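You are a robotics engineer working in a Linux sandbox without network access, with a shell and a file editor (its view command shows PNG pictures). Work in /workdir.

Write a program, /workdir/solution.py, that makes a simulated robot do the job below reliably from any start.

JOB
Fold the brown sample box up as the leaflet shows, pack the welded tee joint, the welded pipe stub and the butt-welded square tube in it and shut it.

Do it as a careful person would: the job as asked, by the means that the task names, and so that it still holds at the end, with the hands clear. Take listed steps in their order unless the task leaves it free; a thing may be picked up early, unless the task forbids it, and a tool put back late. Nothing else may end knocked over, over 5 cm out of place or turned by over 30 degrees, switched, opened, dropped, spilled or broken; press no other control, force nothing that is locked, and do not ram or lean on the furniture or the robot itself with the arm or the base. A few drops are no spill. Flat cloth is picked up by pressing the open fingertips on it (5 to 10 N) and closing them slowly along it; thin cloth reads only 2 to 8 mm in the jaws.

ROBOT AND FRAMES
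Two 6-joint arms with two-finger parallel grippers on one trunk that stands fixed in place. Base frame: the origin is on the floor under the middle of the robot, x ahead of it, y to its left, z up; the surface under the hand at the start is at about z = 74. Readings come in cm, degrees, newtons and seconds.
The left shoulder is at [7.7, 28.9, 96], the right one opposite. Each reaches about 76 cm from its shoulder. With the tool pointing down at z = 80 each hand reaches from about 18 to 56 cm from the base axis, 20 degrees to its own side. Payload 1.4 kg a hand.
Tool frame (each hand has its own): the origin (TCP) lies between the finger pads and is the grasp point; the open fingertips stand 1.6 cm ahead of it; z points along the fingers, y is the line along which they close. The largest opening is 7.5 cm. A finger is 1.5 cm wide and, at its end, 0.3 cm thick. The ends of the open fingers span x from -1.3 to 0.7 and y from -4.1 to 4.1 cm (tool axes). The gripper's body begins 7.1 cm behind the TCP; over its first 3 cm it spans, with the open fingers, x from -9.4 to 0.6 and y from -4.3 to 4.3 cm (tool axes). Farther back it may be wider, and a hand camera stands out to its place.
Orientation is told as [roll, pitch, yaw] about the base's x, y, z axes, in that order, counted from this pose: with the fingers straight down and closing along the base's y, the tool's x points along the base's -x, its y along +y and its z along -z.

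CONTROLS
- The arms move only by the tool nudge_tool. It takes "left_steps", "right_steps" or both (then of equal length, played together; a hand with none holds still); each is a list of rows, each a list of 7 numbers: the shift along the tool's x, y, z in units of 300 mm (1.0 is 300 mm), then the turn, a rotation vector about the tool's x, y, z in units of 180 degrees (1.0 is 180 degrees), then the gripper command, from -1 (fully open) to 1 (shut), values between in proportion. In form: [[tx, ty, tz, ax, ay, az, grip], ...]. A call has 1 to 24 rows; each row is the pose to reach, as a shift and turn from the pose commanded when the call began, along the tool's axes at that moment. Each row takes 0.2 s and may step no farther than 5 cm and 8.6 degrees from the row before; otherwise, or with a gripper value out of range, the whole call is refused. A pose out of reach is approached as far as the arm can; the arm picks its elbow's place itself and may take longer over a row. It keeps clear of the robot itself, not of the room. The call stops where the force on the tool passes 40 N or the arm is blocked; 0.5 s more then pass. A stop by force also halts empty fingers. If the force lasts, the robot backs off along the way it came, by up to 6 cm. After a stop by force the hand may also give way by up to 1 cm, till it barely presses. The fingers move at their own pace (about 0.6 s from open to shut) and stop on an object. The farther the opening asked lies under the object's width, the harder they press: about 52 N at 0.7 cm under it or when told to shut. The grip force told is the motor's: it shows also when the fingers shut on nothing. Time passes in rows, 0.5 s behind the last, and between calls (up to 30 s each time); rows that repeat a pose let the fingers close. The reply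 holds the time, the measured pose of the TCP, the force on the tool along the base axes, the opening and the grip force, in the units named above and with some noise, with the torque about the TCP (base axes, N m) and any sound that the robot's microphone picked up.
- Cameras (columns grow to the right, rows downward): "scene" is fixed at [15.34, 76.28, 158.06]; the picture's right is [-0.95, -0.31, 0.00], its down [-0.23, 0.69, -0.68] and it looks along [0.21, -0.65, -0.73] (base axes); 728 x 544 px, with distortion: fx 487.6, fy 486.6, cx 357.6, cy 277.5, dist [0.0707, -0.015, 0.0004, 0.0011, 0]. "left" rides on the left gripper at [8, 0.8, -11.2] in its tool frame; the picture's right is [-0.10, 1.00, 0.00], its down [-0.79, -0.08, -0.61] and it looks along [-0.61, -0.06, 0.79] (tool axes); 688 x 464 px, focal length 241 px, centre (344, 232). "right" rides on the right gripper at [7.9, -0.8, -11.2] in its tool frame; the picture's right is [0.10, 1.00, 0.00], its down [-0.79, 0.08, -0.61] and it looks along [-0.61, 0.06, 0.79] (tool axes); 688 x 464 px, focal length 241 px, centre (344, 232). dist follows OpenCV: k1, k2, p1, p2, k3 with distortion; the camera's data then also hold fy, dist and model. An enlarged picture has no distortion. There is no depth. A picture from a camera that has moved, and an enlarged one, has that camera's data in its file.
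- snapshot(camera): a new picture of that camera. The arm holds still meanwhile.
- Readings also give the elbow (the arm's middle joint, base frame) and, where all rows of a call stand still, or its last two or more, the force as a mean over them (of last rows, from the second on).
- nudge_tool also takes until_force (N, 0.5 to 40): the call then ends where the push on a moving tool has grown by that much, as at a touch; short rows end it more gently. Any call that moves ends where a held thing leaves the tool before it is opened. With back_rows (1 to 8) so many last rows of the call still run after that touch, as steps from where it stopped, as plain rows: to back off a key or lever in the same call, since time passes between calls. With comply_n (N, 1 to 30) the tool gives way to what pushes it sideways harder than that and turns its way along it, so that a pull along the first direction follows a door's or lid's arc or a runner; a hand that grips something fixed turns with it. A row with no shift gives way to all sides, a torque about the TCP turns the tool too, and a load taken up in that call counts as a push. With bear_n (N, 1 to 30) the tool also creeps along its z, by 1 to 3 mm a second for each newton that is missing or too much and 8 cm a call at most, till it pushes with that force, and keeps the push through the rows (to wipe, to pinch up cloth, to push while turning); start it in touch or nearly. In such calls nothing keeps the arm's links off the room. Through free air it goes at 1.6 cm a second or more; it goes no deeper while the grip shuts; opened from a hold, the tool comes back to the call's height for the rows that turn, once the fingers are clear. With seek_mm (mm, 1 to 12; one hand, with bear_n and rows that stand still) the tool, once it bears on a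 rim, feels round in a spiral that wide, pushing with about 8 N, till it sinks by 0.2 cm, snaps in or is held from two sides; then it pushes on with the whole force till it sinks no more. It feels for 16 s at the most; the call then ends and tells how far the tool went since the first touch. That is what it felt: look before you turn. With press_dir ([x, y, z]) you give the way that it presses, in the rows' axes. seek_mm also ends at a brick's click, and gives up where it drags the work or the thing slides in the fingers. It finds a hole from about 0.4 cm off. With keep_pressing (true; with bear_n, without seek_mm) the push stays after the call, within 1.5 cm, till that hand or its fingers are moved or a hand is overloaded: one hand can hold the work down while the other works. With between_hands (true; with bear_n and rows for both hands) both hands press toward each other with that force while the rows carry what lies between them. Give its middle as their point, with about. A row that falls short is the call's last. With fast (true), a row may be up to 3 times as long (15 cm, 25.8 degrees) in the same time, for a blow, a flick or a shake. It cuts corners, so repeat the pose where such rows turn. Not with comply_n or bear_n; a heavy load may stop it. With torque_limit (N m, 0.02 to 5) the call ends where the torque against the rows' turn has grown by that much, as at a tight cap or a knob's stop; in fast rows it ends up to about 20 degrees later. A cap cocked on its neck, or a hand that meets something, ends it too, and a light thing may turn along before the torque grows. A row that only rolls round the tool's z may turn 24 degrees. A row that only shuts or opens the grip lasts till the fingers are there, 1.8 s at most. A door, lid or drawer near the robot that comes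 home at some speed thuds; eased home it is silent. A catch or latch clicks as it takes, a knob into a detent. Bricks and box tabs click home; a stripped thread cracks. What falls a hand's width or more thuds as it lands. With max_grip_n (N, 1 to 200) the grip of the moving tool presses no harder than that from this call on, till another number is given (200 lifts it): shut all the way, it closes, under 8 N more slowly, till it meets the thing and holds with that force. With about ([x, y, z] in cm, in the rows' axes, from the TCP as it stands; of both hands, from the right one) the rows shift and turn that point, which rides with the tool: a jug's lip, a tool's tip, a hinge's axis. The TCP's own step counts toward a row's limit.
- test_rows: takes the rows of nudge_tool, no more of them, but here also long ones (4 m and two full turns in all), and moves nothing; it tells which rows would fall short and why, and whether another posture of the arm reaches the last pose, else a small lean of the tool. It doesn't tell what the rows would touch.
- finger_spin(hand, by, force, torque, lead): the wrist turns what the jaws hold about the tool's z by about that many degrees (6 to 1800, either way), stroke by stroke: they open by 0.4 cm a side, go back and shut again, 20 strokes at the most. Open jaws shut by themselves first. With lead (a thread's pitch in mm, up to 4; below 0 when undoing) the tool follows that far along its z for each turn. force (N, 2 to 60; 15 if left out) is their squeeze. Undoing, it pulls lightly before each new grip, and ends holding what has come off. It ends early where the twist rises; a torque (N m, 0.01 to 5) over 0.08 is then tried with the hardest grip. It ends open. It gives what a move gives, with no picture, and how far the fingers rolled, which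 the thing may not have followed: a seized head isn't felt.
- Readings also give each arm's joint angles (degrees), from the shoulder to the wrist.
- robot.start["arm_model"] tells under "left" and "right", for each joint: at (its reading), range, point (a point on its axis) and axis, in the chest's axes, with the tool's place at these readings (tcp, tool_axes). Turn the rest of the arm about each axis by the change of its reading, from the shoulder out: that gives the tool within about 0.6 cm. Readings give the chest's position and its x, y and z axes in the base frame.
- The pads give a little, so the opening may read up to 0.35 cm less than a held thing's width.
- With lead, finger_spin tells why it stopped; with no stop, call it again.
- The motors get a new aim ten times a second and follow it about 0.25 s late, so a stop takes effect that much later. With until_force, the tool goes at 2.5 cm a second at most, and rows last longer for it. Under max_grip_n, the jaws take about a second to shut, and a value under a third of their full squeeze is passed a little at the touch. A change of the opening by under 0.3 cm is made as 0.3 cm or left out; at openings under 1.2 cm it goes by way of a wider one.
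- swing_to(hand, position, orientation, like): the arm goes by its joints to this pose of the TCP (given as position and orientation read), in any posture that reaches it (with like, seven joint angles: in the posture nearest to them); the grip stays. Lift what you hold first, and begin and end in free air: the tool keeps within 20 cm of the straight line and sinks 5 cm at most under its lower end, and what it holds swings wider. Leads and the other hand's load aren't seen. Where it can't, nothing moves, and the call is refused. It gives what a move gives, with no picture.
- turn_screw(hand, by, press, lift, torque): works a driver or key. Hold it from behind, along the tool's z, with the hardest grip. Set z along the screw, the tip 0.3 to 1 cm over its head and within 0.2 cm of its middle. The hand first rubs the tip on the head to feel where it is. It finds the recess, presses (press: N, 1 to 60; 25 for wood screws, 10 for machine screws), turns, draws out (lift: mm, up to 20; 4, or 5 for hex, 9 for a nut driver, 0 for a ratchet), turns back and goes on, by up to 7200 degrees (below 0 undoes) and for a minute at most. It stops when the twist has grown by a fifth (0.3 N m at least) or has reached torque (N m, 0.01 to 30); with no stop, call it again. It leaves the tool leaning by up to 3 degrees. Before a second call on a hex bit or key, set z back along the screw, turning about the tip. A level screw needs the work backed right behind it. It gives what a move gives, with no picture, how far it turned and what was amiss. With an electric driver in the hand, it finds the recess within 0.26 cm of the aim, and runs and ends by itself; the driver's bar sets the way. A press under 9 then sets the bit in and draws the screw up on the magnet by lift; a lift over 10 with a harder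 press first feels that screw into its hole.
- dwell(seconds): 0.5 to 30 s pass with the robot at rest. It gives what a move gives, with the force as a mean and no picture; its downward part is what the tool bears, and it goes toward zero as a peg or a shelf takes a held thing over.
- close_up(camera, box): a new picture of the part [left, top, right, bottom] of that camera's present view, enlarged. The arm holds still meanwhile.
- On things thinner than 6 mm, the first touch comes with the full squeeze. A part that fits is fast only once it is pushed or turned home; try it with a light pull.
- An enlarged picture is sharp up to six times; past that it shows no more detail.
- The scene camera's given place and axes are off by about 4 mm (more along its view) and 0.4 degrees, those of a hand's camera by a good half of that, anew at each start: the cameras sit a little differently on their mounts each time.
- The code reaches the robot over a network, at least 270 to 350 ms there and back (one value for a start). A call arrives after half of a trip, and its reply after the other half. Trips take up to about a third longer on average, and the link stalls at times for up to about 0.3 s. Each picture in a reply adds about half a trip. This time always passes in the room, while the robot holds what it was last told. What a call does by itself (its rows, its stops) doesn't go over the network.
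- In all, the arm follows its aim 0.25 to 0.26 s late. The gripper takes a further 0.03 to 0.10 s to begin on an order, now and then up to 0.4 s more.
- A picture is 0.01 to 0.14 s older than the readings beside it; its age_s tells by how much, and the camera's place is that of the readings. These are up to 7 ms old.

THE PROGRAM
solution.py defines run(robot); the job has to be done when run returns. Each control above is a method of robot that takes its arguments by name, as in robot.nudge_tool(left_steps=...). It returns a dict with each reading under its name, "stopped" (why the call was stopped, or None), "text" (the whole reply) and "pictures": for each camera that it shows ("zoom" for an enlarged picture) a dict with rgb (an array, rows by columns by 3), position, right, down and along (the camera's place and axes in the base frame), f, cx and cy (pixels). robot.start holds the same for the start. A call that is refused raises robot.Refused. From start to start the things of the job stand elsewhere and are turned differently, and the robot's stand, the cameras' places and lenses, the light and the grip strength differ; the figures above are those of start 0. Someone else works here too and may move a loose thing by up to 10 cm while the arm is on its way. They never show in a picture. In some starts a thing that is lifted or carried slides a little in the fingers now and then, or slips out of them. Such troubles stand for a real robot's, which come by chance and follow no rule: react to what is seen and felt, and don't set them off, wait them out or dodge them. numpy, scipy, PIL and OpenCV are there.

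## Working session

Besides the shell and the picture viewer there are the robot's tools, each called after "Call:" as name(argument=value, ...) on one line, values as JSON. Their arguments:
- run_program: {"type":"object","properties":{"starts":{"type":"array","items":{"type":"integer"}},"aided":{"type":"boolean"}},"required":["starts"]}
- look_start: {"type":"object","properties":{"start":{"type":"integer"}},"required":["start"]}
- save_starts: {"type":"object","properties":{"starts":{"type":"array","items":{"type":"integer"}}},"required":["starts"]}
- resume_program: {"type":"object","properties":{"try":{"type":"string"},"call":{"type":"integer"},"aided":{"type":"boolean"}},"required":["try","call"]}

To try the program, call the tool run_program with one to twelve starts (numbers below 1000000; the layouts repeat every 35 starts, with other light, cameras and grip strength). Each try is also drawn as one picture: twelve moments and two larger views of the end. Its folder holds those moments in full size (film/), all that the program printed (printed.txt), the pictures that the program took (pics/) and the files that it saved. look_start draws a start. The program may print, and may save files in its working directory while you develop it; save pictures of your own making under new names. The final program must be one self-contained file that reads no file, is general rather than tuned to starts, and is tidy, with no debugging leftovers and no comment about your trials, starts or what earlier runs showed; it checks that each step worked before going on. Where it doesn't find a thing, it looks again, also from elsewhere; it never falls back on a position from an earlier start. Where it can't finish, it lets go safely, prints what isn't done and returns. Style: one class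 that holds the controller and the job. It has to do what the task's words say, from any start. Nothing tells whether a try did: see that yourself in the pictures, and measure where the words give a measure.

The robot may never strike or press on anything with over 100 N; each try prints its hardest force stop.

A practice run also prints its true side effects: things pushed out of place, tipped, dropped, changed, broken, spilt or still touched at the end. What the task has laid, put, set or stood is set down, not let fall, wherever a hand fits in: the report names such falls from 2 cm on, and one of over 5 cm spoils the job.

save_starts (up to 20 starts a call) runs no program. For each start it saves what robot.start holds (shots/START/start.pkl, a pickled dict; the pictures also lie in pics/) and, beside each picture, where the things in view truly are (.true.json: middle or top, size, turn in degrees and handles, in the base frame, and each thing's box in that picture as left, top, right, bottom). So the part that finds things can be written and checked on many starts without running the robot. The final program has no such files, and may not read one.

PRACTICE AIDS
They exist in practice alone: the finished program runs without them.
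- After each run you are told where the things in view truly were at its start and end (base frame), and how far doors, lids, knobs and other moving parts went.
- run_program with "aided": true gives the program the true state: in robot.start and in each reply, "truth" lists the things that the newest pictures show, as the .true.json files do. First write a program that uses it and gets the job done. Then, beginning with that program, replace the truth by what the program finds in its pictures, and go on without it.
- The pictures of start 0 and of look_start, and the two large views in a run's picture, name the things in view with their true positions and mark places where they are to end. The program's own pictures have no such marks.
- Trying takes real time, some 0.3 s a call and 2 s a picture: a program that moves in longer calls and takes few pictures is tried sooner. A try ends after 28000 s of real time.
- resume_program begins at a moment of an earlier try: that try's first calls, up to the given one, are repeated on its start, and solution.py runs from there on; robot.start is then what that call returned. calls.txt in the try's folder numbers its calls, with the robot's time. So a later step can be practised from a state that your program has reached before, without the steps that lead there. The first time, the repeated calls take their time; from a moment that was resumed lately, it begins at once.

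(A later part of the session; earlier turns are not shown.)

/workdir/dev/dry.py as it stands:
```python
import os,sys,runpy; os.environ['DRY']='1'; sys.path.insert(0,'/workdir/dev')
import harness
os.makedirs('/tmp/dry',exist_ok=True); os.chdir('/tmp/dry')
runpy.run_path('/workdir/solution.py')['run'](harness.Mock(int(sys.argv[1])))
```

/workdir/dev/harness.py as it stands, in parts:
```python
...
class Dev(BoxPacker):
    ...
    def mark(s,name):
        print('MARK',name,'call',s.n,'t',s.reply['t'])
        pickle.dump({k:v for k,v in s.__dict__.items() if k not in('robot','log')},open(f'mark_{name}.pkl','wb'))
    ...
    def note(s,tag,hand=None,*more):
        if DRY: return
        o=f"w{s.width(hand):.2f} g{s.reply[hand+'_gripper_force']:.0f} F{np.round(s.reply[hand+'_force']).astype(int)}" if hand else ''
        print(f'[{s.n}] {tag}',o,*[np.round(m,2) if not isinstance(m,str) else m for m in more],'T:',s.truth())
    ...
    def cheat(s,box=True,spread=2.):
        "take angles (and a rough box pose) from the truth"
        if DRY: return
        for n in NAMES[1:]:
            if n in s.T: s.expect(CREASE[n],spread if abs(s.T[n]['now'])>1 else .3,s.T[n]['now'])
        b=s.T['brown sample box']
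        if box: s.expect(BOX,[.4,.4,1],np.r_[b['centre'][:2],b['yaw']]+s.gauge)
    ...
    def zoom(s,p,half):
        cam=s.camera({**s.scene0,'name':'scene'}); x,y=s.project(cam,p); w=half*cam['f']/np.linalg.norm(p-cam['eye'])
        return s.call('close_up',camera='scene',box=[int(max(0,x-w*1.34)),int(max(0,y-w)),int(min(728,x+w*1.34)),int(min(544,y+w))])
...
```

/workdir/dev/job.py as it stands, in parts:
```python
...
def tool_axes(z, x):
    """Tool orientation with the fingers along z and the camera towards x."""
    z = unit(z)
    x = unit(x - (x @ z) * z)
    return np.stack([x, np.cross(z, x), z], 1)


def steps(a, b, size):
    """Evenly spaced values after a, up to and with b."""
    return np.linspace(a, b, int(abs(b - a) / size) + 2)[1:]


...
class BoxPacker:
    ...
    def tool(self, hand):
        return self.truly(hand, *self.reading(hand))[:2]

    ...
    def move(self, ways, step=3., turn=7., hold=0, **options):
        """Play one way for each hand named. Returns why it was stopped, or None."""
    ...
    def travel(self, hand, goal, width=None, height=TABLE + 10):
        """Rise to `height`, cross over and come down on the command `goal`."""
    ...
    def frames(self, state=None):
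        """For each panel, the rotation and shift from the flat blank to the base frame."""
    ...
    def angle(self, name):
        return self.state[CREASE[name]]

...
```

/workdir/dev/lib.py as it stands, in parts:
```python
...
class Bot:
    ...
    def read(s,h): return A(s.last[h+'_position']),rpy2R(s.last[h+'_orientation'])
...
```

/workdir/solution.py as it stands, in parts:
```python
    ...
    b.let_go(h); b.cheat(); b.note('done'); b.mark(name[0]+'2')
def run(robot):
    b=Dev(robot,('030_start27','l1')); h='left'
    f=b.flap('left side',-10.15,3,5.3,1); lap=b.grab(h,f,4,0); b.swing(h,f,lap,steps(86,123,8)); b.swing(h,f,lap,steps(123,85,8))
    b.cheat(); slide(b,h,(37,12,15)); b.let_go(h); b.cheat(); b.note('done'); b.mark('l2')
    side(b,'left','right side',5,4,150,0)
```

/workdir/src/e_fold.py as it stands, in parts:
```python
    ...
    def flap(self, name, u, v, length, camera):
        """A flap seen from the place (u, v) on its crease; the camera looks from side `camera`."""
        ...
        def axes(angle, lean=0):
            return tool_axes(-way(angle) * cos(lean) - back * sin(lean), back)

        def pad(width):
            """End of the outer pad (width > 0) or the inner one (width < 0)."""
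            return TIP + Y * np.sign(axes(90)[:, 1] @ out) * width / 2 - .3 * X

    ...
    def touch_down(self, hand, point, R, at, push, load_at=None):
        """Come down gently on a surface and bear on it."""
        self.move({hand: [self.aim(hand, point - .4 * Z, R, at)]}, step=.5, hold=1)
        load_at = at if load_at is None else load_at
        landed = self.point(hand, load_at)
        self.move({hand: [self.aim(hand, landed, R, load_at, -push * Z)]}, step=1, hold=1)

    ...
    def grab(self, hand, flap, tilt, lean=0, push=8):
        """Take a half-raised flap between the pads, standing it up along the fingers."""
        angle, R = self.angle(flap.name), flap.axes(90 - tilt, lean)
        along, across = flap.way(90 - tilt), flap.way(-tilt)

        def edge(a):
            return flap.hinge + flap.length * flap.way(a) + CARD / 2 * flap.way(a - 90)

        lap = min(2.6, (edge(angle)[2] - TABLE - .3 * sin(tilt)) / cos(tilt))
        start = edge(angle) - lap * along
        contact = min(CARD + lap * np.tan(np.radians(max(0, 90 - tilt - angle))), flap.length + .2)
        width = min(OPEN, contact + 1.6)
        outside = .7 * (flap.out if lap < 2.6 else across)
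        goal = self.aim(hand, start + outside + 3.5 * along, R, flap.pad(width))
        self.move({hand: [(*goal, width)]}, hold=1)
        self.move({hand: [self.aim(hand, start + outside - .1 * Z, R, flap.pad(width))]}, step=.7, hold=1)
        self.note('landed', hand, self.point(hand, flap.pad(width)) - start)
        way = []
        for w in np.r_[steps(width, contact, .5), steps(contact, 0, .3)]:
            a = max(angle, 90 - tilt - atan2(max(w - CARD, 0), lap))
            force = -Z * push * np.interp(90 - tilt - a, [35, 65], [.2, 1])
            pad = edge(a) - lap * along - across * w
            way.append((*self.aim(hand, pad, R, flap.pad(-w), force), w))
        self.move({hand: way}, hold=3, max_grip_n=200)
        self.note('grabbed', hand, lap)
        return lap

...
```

```bash
cd /workdir
python3 - <<'E'
s=open('src/e_fold.py').read()
s=s.replace("np.r_[steps(width, contact, .5), steps(contact, 0, .3)]","np.r_[steps(width, contact, .5), steps(contact, .6, .35), 0]")
s+='''    # ------------------------------------------------------------------ holding the work down

    def hold_down(self, hand, spot, R, push=10):
        """Bear on the card with shut fingers, and stay there."""
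        at = TIP + X * (.3 if R[2, 0] < 0 else -.9)
        self.travel(hand, self.aim(hand, spot + 2 * Z, R, at), 0)
        self.touch_down(hand, spot, R, at, push)

    def lift_off(self, hand, up=6):
        p, R = self.tool(hand)
        self.move({hand: [self.aim(hand, p, R, 0 * TIP), self.aim(hand, p + up * Z, R, 0 * TIP)]}, step=2)

    # ------------------------------------------------------------------ ears

    def ear_way(self, name, camera, lean, tilt, top=160, lap=2.2, radius=3.8):
        """Poses (point, axes, tool point, opening, force) that take an ear round and squeeze it."""
        parent, (u, v), _, _ = PANELS[name]
        su, sv = np.sign(u), np.sign(v)
        side = self.flap(parent, su * 10.15, v, 5.15, camera)
        R = side.axes(90 + tilt, lean)
        flush = side.back @ self.frames()[0][0][:, 1] * sv < 0
        end = side.back * (-1 if flush else 1)
        corner = X * (.4 if flush else -.9 - .84 * lap) - Z * lap
        rest, way = self.angle(parent), []
        for a in np.r_[-22, steps(-22, top, 10)]:
            stand = np.interp(a, [0, 60, 130, top], [rest, rest + 6, rest, max(rest, 84 + tilt)])
            inward = side.way(stand + 90)
            normal = inward * cos(a) - end * sin(a)
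            point = (side.hinge + side.length * side.way(stand)
                     + radius * (end * cos(a) + inward * sin(a)) - CARD / 2 * normal)
            width = min(OPEN, .5 + radius * sin(a) + np.interp(a, [90, 125, top], [4, 1.5, 0]))
            width = OPEN if a < 90 else width
            thickness = .8 * np.clip((100 - a) / 20, 0, 1)
            at = side.pad(-width - 2 * thickness) + .3 * X + corner
            way.append((point, R, at, width, normal * np.interp(a, [0, 25, 130, top], [0, 2, 2, 0])))
        return way

    def fold_ear(self, hand, way):
        poses = [(*self.aim(hand, point, R, at, push), width) for point, R, at, width, push in way]
        point, R, at, width, _ = way[0]
        self.travel(hand, self.aim(hand, point + 4 * Z, R, at), width)
        self.move({hand: poses[:1]}, step=1.5)
        for part in np.array_split(np.arange(1, len(poses)), 3):
            self.move({hand: [poses[i] for i in part]}, hold=1)
            self.note('ear', hand)
        back = [(*self.aim(hand, point, R, at), width) for point, R, at, width, _ in way[-2:-10:-1]]
        self.move({hand: back + [(back[-1][0] + 5 * Z, back[-1][1])]})

'''
open('src/e_fold.py','w').write(s)
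s=open('solution.py').read()
s=s[:s.index('def run')]+"""def run(robot):
    b=Dev(robot,('032_start27','r2')); h='left'
    Q=b.frames()[0][0]
    for e,su,lean,tilt in (('right back ear',1,0,5),('right front ear',1,20,10),('left front ear',-1,10,-10),('left back ear',-1,0,-10)):
        if 'right back' in e or 'left front' in e:
            if su<0: b.lift_off('right')
            b.hold_down('right',b.on('inner wall',-su*6,-17.5,.15),tool_axes(Q@vec(.2,.65,-.75),Q@X))
        b.fold_ear(h,b.ear_way(e,-su,lean,tilt)); b.note('done '+e); b.cheat()
    b.lift_off('right'); b.travel('left',(vec(26,42,100),rot(Z,-30)@DOWN)); b.travel('right',(vec(28,-22,100),DOWN)); b.zoom(b.on('base',0,0),20); b.mark('ears')
"""
open('solution.py','w').write(s)
E
python3 dev/dry.py 27
```

```text
WARN call 37 gap 19.2 joint -44 plat 11.2
WARN call 39 gap 22.2 joint -44 plat 11.4
WARN call 40 gap 22.9 joint -43 plat 10.1Traceback (most recent call last):
  File "/workdir/dev/dry.py", line 4, in <module>
    runpy.run_path('/workdir/solution.py')['run'](harness.Mock(int(sys.argv[1])))
    ~~~~~~~~~~~~~~~~~~~~~~~~~~~~~~~~~~~~~~~~~~~~~^^^^^^^^^^^^^^^^^^^^^^^^^^^^^^^^
  File "/workdir/solution.py", line 23, in run
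    b.fold_ear(h,b.ear_way(e,-su,lean,tilt)); b.note('done '+e); b.cheat()
    ~~~~~~~~~~^^^^^^^^^^^^^^^^^^^^^^^^^^^^^^
  File "/workdir/dev/job.py", line 799, in fold_ear
    poses = [(*self.aim(hand, point, R, at, push), width) for point, R, at, width, push in way]
               ~~~~~~~~^^^^^^^^^^^^^^^^^^^^^^^^^^
  File "/workdir/dev/job.py", line 205, in aim
    raise Trouble(f'the {hand} hand cannot reach {point.round()}')
job.Trouble: the left hand cannot reach [53.  4. 79.]
```

```bash
cd /workdir; ls; wc -l src/*.py dev/*.py; cat solution.py
```

```text
dev
pics
runs
shots
solution.py
src
start0
summ.py
   139 src/a_head.py
   177 src/b_arm.py
   280 src/c_see.py
    73 src/d_find.py
   139 src/e_fold.py
     3 dev/build.py
    13 dev/cam.py
     4 dev/dry.py
    31 dev/geom.py
    11 dev/gview.py
    89 dev/harness.py
   808 dev/job.py
    29 dev/kin.py
   195 dev/lib.py
    10 dev/ov.py
    87 dev/prim.py
   141 dev/see.py
    11 dev/top.py
  2240 total
import sys; sys.path.insert(0,'/workdir/dev')
from harness import *
def slide(b,h,goal):
    "carry the held blank to pose goal"
    x,y,yaw=b.state[BOX]; p,R=b.tool(h); o=vec(x,y,0); W=[]
    for t in np.linspace(0,1,12)[1:]:
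        Q=rot(Z,(goal[2]-yaw)*t); W.append(b.aim(h,o+(vec(*goal[:2],0)-o)*t+Q@(p-o),Q@R,0*TIP))
    b.move({h:W},hold=1); b.state[BOX]=goal
def side(b,h,name,v,tilt,top,lean,goal=None):
    su=-1 if 'left' in name else 1; F=lambda:b.flap(name,su*10.15,v,5.3,-su)
    f=F(); b.travel(h,b.aim(h,f.hinge+f.out*2+5*Z,f.axes(90)),OPEN); b.absorb(b.snapshot(h))
    b.break_crease(h,F()); b.expect(CREASE[name],5,14); b.cheat(); b.absorb(b.snapshot(h)); b.note('est',None,b.est()); b.mark(name[0]+'1')
    f=F(); lap=b.grab(h,f,tilt,0); b.swing(h,f,lap,steps(90-tilt,top,8),lean); b.swing(h,f,lap,steps(top,85,8),lean)
    if goal: b.cheat(); slide(b,h,goal)
    b.let_go(h); b.cheat(); b.note('done'); b.mark(name[0]+'2')
def run(robot):
    b=Dev(robot,('032_start27','r2')); h='left'
    Q=b.frames()[0][0]
    for e,su,lean,tilt in (('right back ear',1,0,5),('right front ear',1,20,10),('left front ear',-1,10,-10),('left back ear',-1,0,-10)):
        if 'right back' in e or 'left front' in e:
            if su<0: b.lift_off('right')
            b.hold_down('right',b.on('inner wall',-su*6,-17.5,.15),tool_axes(Q@vec(.2,.65,-.75),Q@X))
        b.fold_ear(h,b.ear_way(e,-su,lean,tilt)); b.note('done '+e); b.cheat()
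    b.lift_off('right'); b.travel('left',(vec(26,42,100),rot(Z,-30)@DOWN)); b.travel('right',(vec(28,-22,100),DOWN)); b.zoom(b.on('base',0,0),20); b.mark('ears')
```

```bash
cd /workdir; cat src/a_head.py src/b_arm.py
```

```text
"""Fold a flat mailer box, pack three welded samples in it and shut it.

Lengths are in cm, angles in degrees, forces in N. The box's own axes are u
(from its left side to its right side) and v (from its front towards the lid).
"""
from types import SimpleNamespace

import cv2
import numpy as np
from scipy.ndimage import gaussian_filter1d, map_coordinates
from scipy.spatial.transform import Rotation

HANDS = ('left', 'right')
SIGN = {'left': 1, 'right': -1}
X, Y, Z = np.eye(3)
DOWN = np.diag([-1., 1., -1.])            # tool axes at roll, pitch and yaw 0
TIP = np.array([0, 0, 1.6])               # fingertips in the tool frame
OPEN = 7.5
TABLE, CARD = 74., .3
PLAN_CORNER, PLAN_SIZE = (5, -55), (80, 130)               # the part of the bench that is mapped

UPPER_ARM, FOREARM = 26.4, np.hypot(24.5, 6)
JOINT_RANGE = np.array([[-148, 173], [-88, 118], [2, 175], [-88, 88], [2, 178], [-118, 118.]])
JOINT_STIFFNESS = np.array([80, 80, 80, 10, 10, 10.])      # N m per radian


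def vec(*values):
    return np.array(values, float)


def unit(v):
    return np.asarray(v, float) / np.linalg.norm(v)


def cos(angle):
    return np.cos(np.radians(angle))


def sin(angle):
    return np.sin(np.radians(angle))


def atan2(y, x):
    return np.degrees(np.arctan2(y, x))


def wrap(angle, period=360):
    return (angle + period / 2) % period - period / 2


def rot(axis, angle=1.):
    """Rotation by the vector axis * angle."""
    return cv2.Rodrigues(np.radians(np.asarray(axis, float) * angle))[0]


def rotvec(R):
    return Rotation.from_matrix(R).as_rotvec(degrees=True)


def tool_axes(z, x):
    """Tool orientation with the fingers along z and the camera towards x."""
    z = unit(z)
    x = unit(x - (x @ z) * z)
    return np.stack([x, np.cross(z, x), z], 1)


def steps(a, b, size):
    """Evenly spaced values after a, up to and with b."""
    return np.linspace(a, b, int(abs(b - a) / size) + 2)[1:]


def blank_panels():
    """The die cut: name -> (parent, point on the crease, outward direction, outline)."""
    def both(half):
        return half + [(-u, v) for u, v in half[::-1]]

    def flip(outline, su, sv=1):
        return [(su * u, sv * v) for u, v in outline]

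    side = [(10.15, -8.45), (15.45, -8.45), (15.45, 8.45), (10.15, 8.45)]
    ear = [(10.5, 8.32), (15.3, 8.32), (15.3, 12.3), (14.35, 14.3), (10.5, 14.3)]
    wing = [(9.7, 14.5), (10.7, 14.8), (11.55, 15.4), (12.4, 16.3), (13.25, 17.6),
            (14.2, 19.6), (14.2, 27.9), (9.7, 29.55)]
    panels = {
        'base': (None, (0, 0), (0, 0), both([(10.15, -8.65), (10.15, 8.65)])),
        'front wall': ('base', (0, -8.65), (0, -1), both([(10.2, -14.), (10.2, -8.65)])),
        'wall top': ('front wall', (0, -13.96), (0, -1), both([(9.85, -14.64), (9.85, -13.96)])),
        'inner wall': ('wall top', (0, -14.64), (0, -1), both([(9.6, -19.8), (9.85, -14.64)])),
        'back wall': ('base', (0, 8.65), (0, 1), both([(10.2, 8.65), (10.2, 14.)])),
        'lid': ('back wall', (0, 13.96), (0, 1), both([(9.7, 13.96), (9.7, 30.28)])),
        'lid flap': ('lid', (0, 30.28), (0, 1), both([(9.15, 30.28), (8.1, 34.8)]))}
    for name, su in (('left', -1), ('right', 1)):
        panels[f'{name} side'] = ('base', (su * 10.15, 0), (su, 0), flip(side, su))
        for end, sv in (('front', -1), ('back', 1)):
            panels[f'{name} {end} ear'] = (f'{name} side', (su * 12.9, sv * 8.32), (0, sv),
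                                           flip(ear, su, sv))
        panels[f'{name} lid wing'] = ('lid', (su * 9.7, 23.7), (su, 0), flip(wing, su))
    return panels


PANELS = blank_panels()
NAMES = list(PANELS)

# Layout of the estimated state: each arm's errors (6 joints, foot, camera mount),
# the scene camera's error, the box (x, y, yaw) and the angle of every crease.
ARM = {'left': np.arange(15), 'right': np.arange(15, 30)}
SCENE = np.arange(30, 36)
BOX = np.arange(36, 39)
CREASE = {name: 39 + i for i, name in enumerate(NAMES[1:])}
STATES = 39 + len(CREASE)


class Trouble(Exception):
    """A step did not work and cannot be made good."""


class BoxPacker:
    """The controller and the job."""

    def __init__(self, robot):
        self.robot = robot
        self.reply = start = robot.start
        self.command = {h: self.reading(h) for h in HANDS}
        self.jaws = {h: OPEN for h in HANDS}
        self.mount = {}
        for h in HANDS:
            p, R = self.command[h]
            picture = start['pictures'][h]
            self.mount[h] = (R.T @ (picture['position'] - p), R.T @ self.camera_axes(picture))
        self.state = np.zeros(STATES)
        spread = np.full(STATES, .2)
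        for h in HANDS:
            spread[ARM[h]] = [.7, .7, .7, 4, 2.5, 2.5, 1.8, .8, .8, .2, .2, .2, .25, .25, .25]
        spread[SCENE] = [.4, .4, .4, .35, .35, .35]
        self.covariance = np.diag(spread ** 2)
        self.borders = [self.border(name) for name in NAMES]
        self.edges = self.edge_samples()
        self.carried_by = np.array([[self.hangs_on(a, b) for b in CREASE] for a in NAMES])

    # ------------------------------------------------------------------ kinematics

    @staticmethod
    def joints_for(hand, p, R):
        """Joint angles for a tool pose, and how much reach is to spare."""
        s = SIGN[hand]
        wrist = p - 4.4 * R[:, 0] - 16.63 * R[:, 2] - vec(6, 30 * s, 96)
        azimuth = atan2(wrist[1], wrist[0])
        T = rot(Z, -azimuth) @ R
        pitch = atan2(T[0, 2], -T[2, 2])
        sideways = atan2(T[1, 2], np.hypot(T[0, 2], T[2, 2]))
        out = np.hypot(wrist[0], wrist[1]) - 2 - 7.4 * sin(pitch)
        up = wrist[2] + 7.4 * cos(pitch)
        span = np.hypot(out, up)
        bend = np.degrees(np.arccos(np.clip(
            (span ** 2 - UPPER_ARM ** 2 - FOREARM ** 2) / (2 * UPPER_ARM * FOREARM), -1, 1)))
        shoulder = atan2(out, up) - atan2(FOREARM * sin(bend), UPPER_ARM + FOREARM * cos(bend))
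        elbow = bend + atan2(6, 24.5)
        M = (rot(Y, -pitch) @ rot(X, sideways)).T @ T @ DOWN
        q = vec(-s * azimuth, shoulder, elbow, 180 - pitch - shoulder - elbow,
                90 + s * sideways, s * atan2(M[1, 0], M[0, 0]))
        return q, UPPER_ARM + FOREARM - span

    @staticmethod
    def pose_for(hand, q):
        """Tool position and axes at these joint angles, with the joints' axes and places."""
        s = SIGN[hand]
        heading = rot(Z, -s * q[0])
        foot = vec(6, 30 * s, 96)
        shoulder = foot + 2 * heading[:, 0]
        elbow = shoulder + heading @ rot(Y, q[1]) @ (UPPER_ARM * Z)
        knuckle = elbow + heading @ rot(Y, q[1] + q[2] - 90) @ vec(24.5, 0, 6)
        link = heading @ rot(Y, q[1] + q[2] + q[3] - 180)
        wrist = knuckle - 7.4 * link[:, 2]
        R = link @ rot(X, s * (q[4] - 90)) @ rot(Z, s * q[5]) @ DOWN
        axes = np.array([-s * Z, *[heading[:, 1]] * 3, s * link[:, 0], -s * R[:, 2]])
        places = np.array([foot, shoulder, elbow, knuckle, wrist, wrist])
        return wrist + 4.4 * R[:, 0] + 16.63 * R[:, 2], R, axes, places

    def reading(self, hand):
        angles = self.reply[f'{hand}_orientation']
        return (np.array(self.reply[f'{hand}_position']),
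                Rotation.from_euler('xyz', angles, degrees=True).as_matrix() @ DOWN)

    def truly(self, hand, p, R, state=None):
        """Where the tool really is when it reads p and R."""
        errors = (self.state if state is None else state)[ARM[hand]]
        p, R, axes, places = self.pose_for(hand, self.joints_for(hand, p, R)[0] + errors[:6])
        return p + errors[6:9], R, axes, places + errors[6:9]

    def tool(self, hand):
        return self.truly(hand, *self.reading(hand))[:2]

    def point(self, hand, at=TIP):
        p, R = self.tool(hand)
        return p + R @ at

    def width(self, hand):
        return self.reply[f'{hand}_gripper_width']

    def aim(self, hand, point, R, at=TIP, push=None):
        """The command that puts the tool's point `at` on `point`, pushing with force `push`."""
        errors = self.state[ARM[hand]]
        q, spare = self.joints_for(hand, point - R @ at - errors[6:9], R)
        if spare < 0:
            raise Trouble(f'the {hand} hand cannot reach {point.round()}')
        if push is not None:
            _, _, axes, places = self.pose_for(hand, q)
            torques = np.cross(axes, (point - errors[6:9] - places) / 100) @ push
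            q = q + np.degrees(torques / JOINT_STIFFNESS)
        return self.pose_for(hand, q - errors[:6])[:2]

    def freedom(self, hand, p, R):
        """How far (degrees) a command is from the nearest joint limit."""
        q, spare = self.joints_for(hand, p, R)
        return min((q - JOINT_RANGE[:, 0]).min(), (JOINT_RANGE[:, 1] - q).min(), 8 * spare)

    def body(self, hand, p, R, width):
        """Balls (x, y, z, radius) that cover the hand, then the arm."""
        balls = [(x, side * (width / 2 + (1.6 - z) * .12), z, r) for side in (-1, 1)
                 for z, xs, r in ((1., (-.3,), .5), (-.2, (-1.2, 0), .6),
                                  (-1.6, (-2.3, -1.2, -.1), .75), (-3.1, (-3.4, -1.8, -.2), .9),
                                  (-4.7, (-4.7, -2.5, -.3), 1.05),
                                  (-6.3, (-8.3, -6.3, -4.3, -2.3, -.3), 1.2)) for x in xs]
        balls += [(x, y, -8.6, 1.5) for x in (-8, -4.4, -.8) for y in (-3, 0, 3)]
        balls += [(-4.4, 0, z, 3.3) for z in (-11, -14, -17)] + [(-8.8, 0, -11, 2)]
        balls += [(x, 0, -12, .9) for x in (0, 2, 4, 6)] + [(8.6, 0, -12, 2.4)]
        balls = np.array(balls)
        p, R, axes, (_, shoulder, elbow, knuckle, wrist, _) = self.truly(hand, p, R)
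        balls[:, :3] = balls[:, :3] @ R.T + p
        out = SIGN[hand] * axes[4]
        arm = [(*(wrist + 6 * out), 3.6), (*(.6 * knuckle + .4 * wrist + 4 * out), 3.4)]
        arm += [(*(elbow + (knuckle - elbow) * t), 4.) for t in (1, .8, .6, .4, .2)]
        arm += [(*(shoulder + (elbow - shoulder) * t), 4.5) for t in (1, .8, .55, .3)]
        return np.vstack([balls, arm])

    @staticmethod
    def gap(a, b):
        return (np.linalg.norm(a[:, None, :3] - b[None, :, :3], axis=2)
                - a[:, None, 3] - b[None, :, 3]).min()

    # ------------------------------------------------------------------ motion

    def call(self, name, **arguments):
        reply = getattr(self.robot, name)(**arguments)
        if 'left_position' in reply:
            self.reply = reply
        return reply

    def rows(self, hand, way, step, turn):
        """Cut a way of (position, axes[, opening]) commands into short rows."""
        rows = []
        (p0, R0), w0 = self.command[hand], self.jaws[hand]
        for p, R, *opening in way:
            w = opening[0] if opening else w0
            spin = rotvec(R0.T @ R)
            n = max(1, int(np.ceil(max(np.linalg.norm(p - p0) / step,
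                                       np.linalg.norm(spin) / turn) - 1e-6)))
            rows += [(p0 + (p - p0) * t, R0 @ rot(spin, t), w0 + (w - w0) * t)
                     for t in np.arange(1, n + 1) / n]
            p0, R0, w0 = p, R, w
        return rows

    def move(self, ways, step=3., turn=7., hold=0, **options):
        """Play one way for each hand named. Returns why it was stopped, or None."""
        rows = {h: self.rows(h, way, step, turn) for h, way in ways.items()}
        n = max(map(len, rows.values())) + hold
        rows = {h: r + r[-1:] * (n - len(r)) for h, r in rows.items()}
        for first in range(0, n, 24):
            arguments = dict(options)
            for h in rows:
                p0, R0 = self.command[h]
                arguments[f'{h}_steps'] = [
                    [*(R0.T @ (p - p0) / 30).tolist(), *(rotvec(R0.T @ R) / 180).tolist(),
                     float(np.clip(1 - 2 * w / OPEN, -1, 1))]
                    for p, R, w in rows[h][first:first + 24]]
            reply = self.call('nudge_tool', **arguments)
            for h in rows:
                *self.command[h], self.jaws[h] = rows[h][first:first + 24][-1]
            stopped = reply['stopped'] or ('out of reach' if 'out of reach' in reply['text'] else None)
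            if stopped:
                for h in rows:
                    self.command[h] = self.reading(h)
                if 'held thing left' not in stopped:
                    return stopped
                row = first + int(stopped.split('row ')[1].split()[0]) - 1
                return self.move({h: r[row:] for h, r in rows.items()},
                                 max(step, 3), max(turn, 7), **options)
        return None

    def set_jaws(self, hand, width, hold=3, **options):
        return self.move({hand: [(*self.command[hand], width)]}, hold=hold, **options)

    def by_joints(self, hand, start, goal):
        """Commands from one pose to another with all joints moving evenly."""
        a, b = self.joints_for(hand, *start)[0], self.joints_for(hand, *goal)[0]
        return [self.pose_for(hand, a + (b - a) * t)[:2]
                for t in steps(0, 1, 7 / max(1, abs((b - a) * [1.4, 1, 1, 1, 1, 1]).max()))]

    def travel(self, hand, goal, width=None, height=TABLE + 10):
        """Rise to `height`, cross over and come down on the command `goal`."""
        def lifted(p, R):
            low = (lambda b: (b[:, 2] - b[:, 3]).min())(self.body(hand, p, R, OPEN))
            return p + Z * max(0, height - low), R

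        start, over = lifted(*self.command[hand]), lifted(*goal)
        width = self.jaws[hand] if width is None else width
        way = [start] + [(*lifted(*pose), width) for pose in self.by_joints(hand, start, over)]
        if self.move({hand: way + [goal]}, step=4.5, turn=8.4, hold=1):
            raise Trouble(f'the {hand} arm was stopped on its way')

    def settle(self, hand, goal):
        """Take out what the soft joints leave between the command and the reading."""
        p, R = self.reading(hand)
        command = self.command[hand]
        self.move({hand: [(command[0] + goal[0] - p, goal[1] @ R.T @ command[1])]}, hold=1)
```

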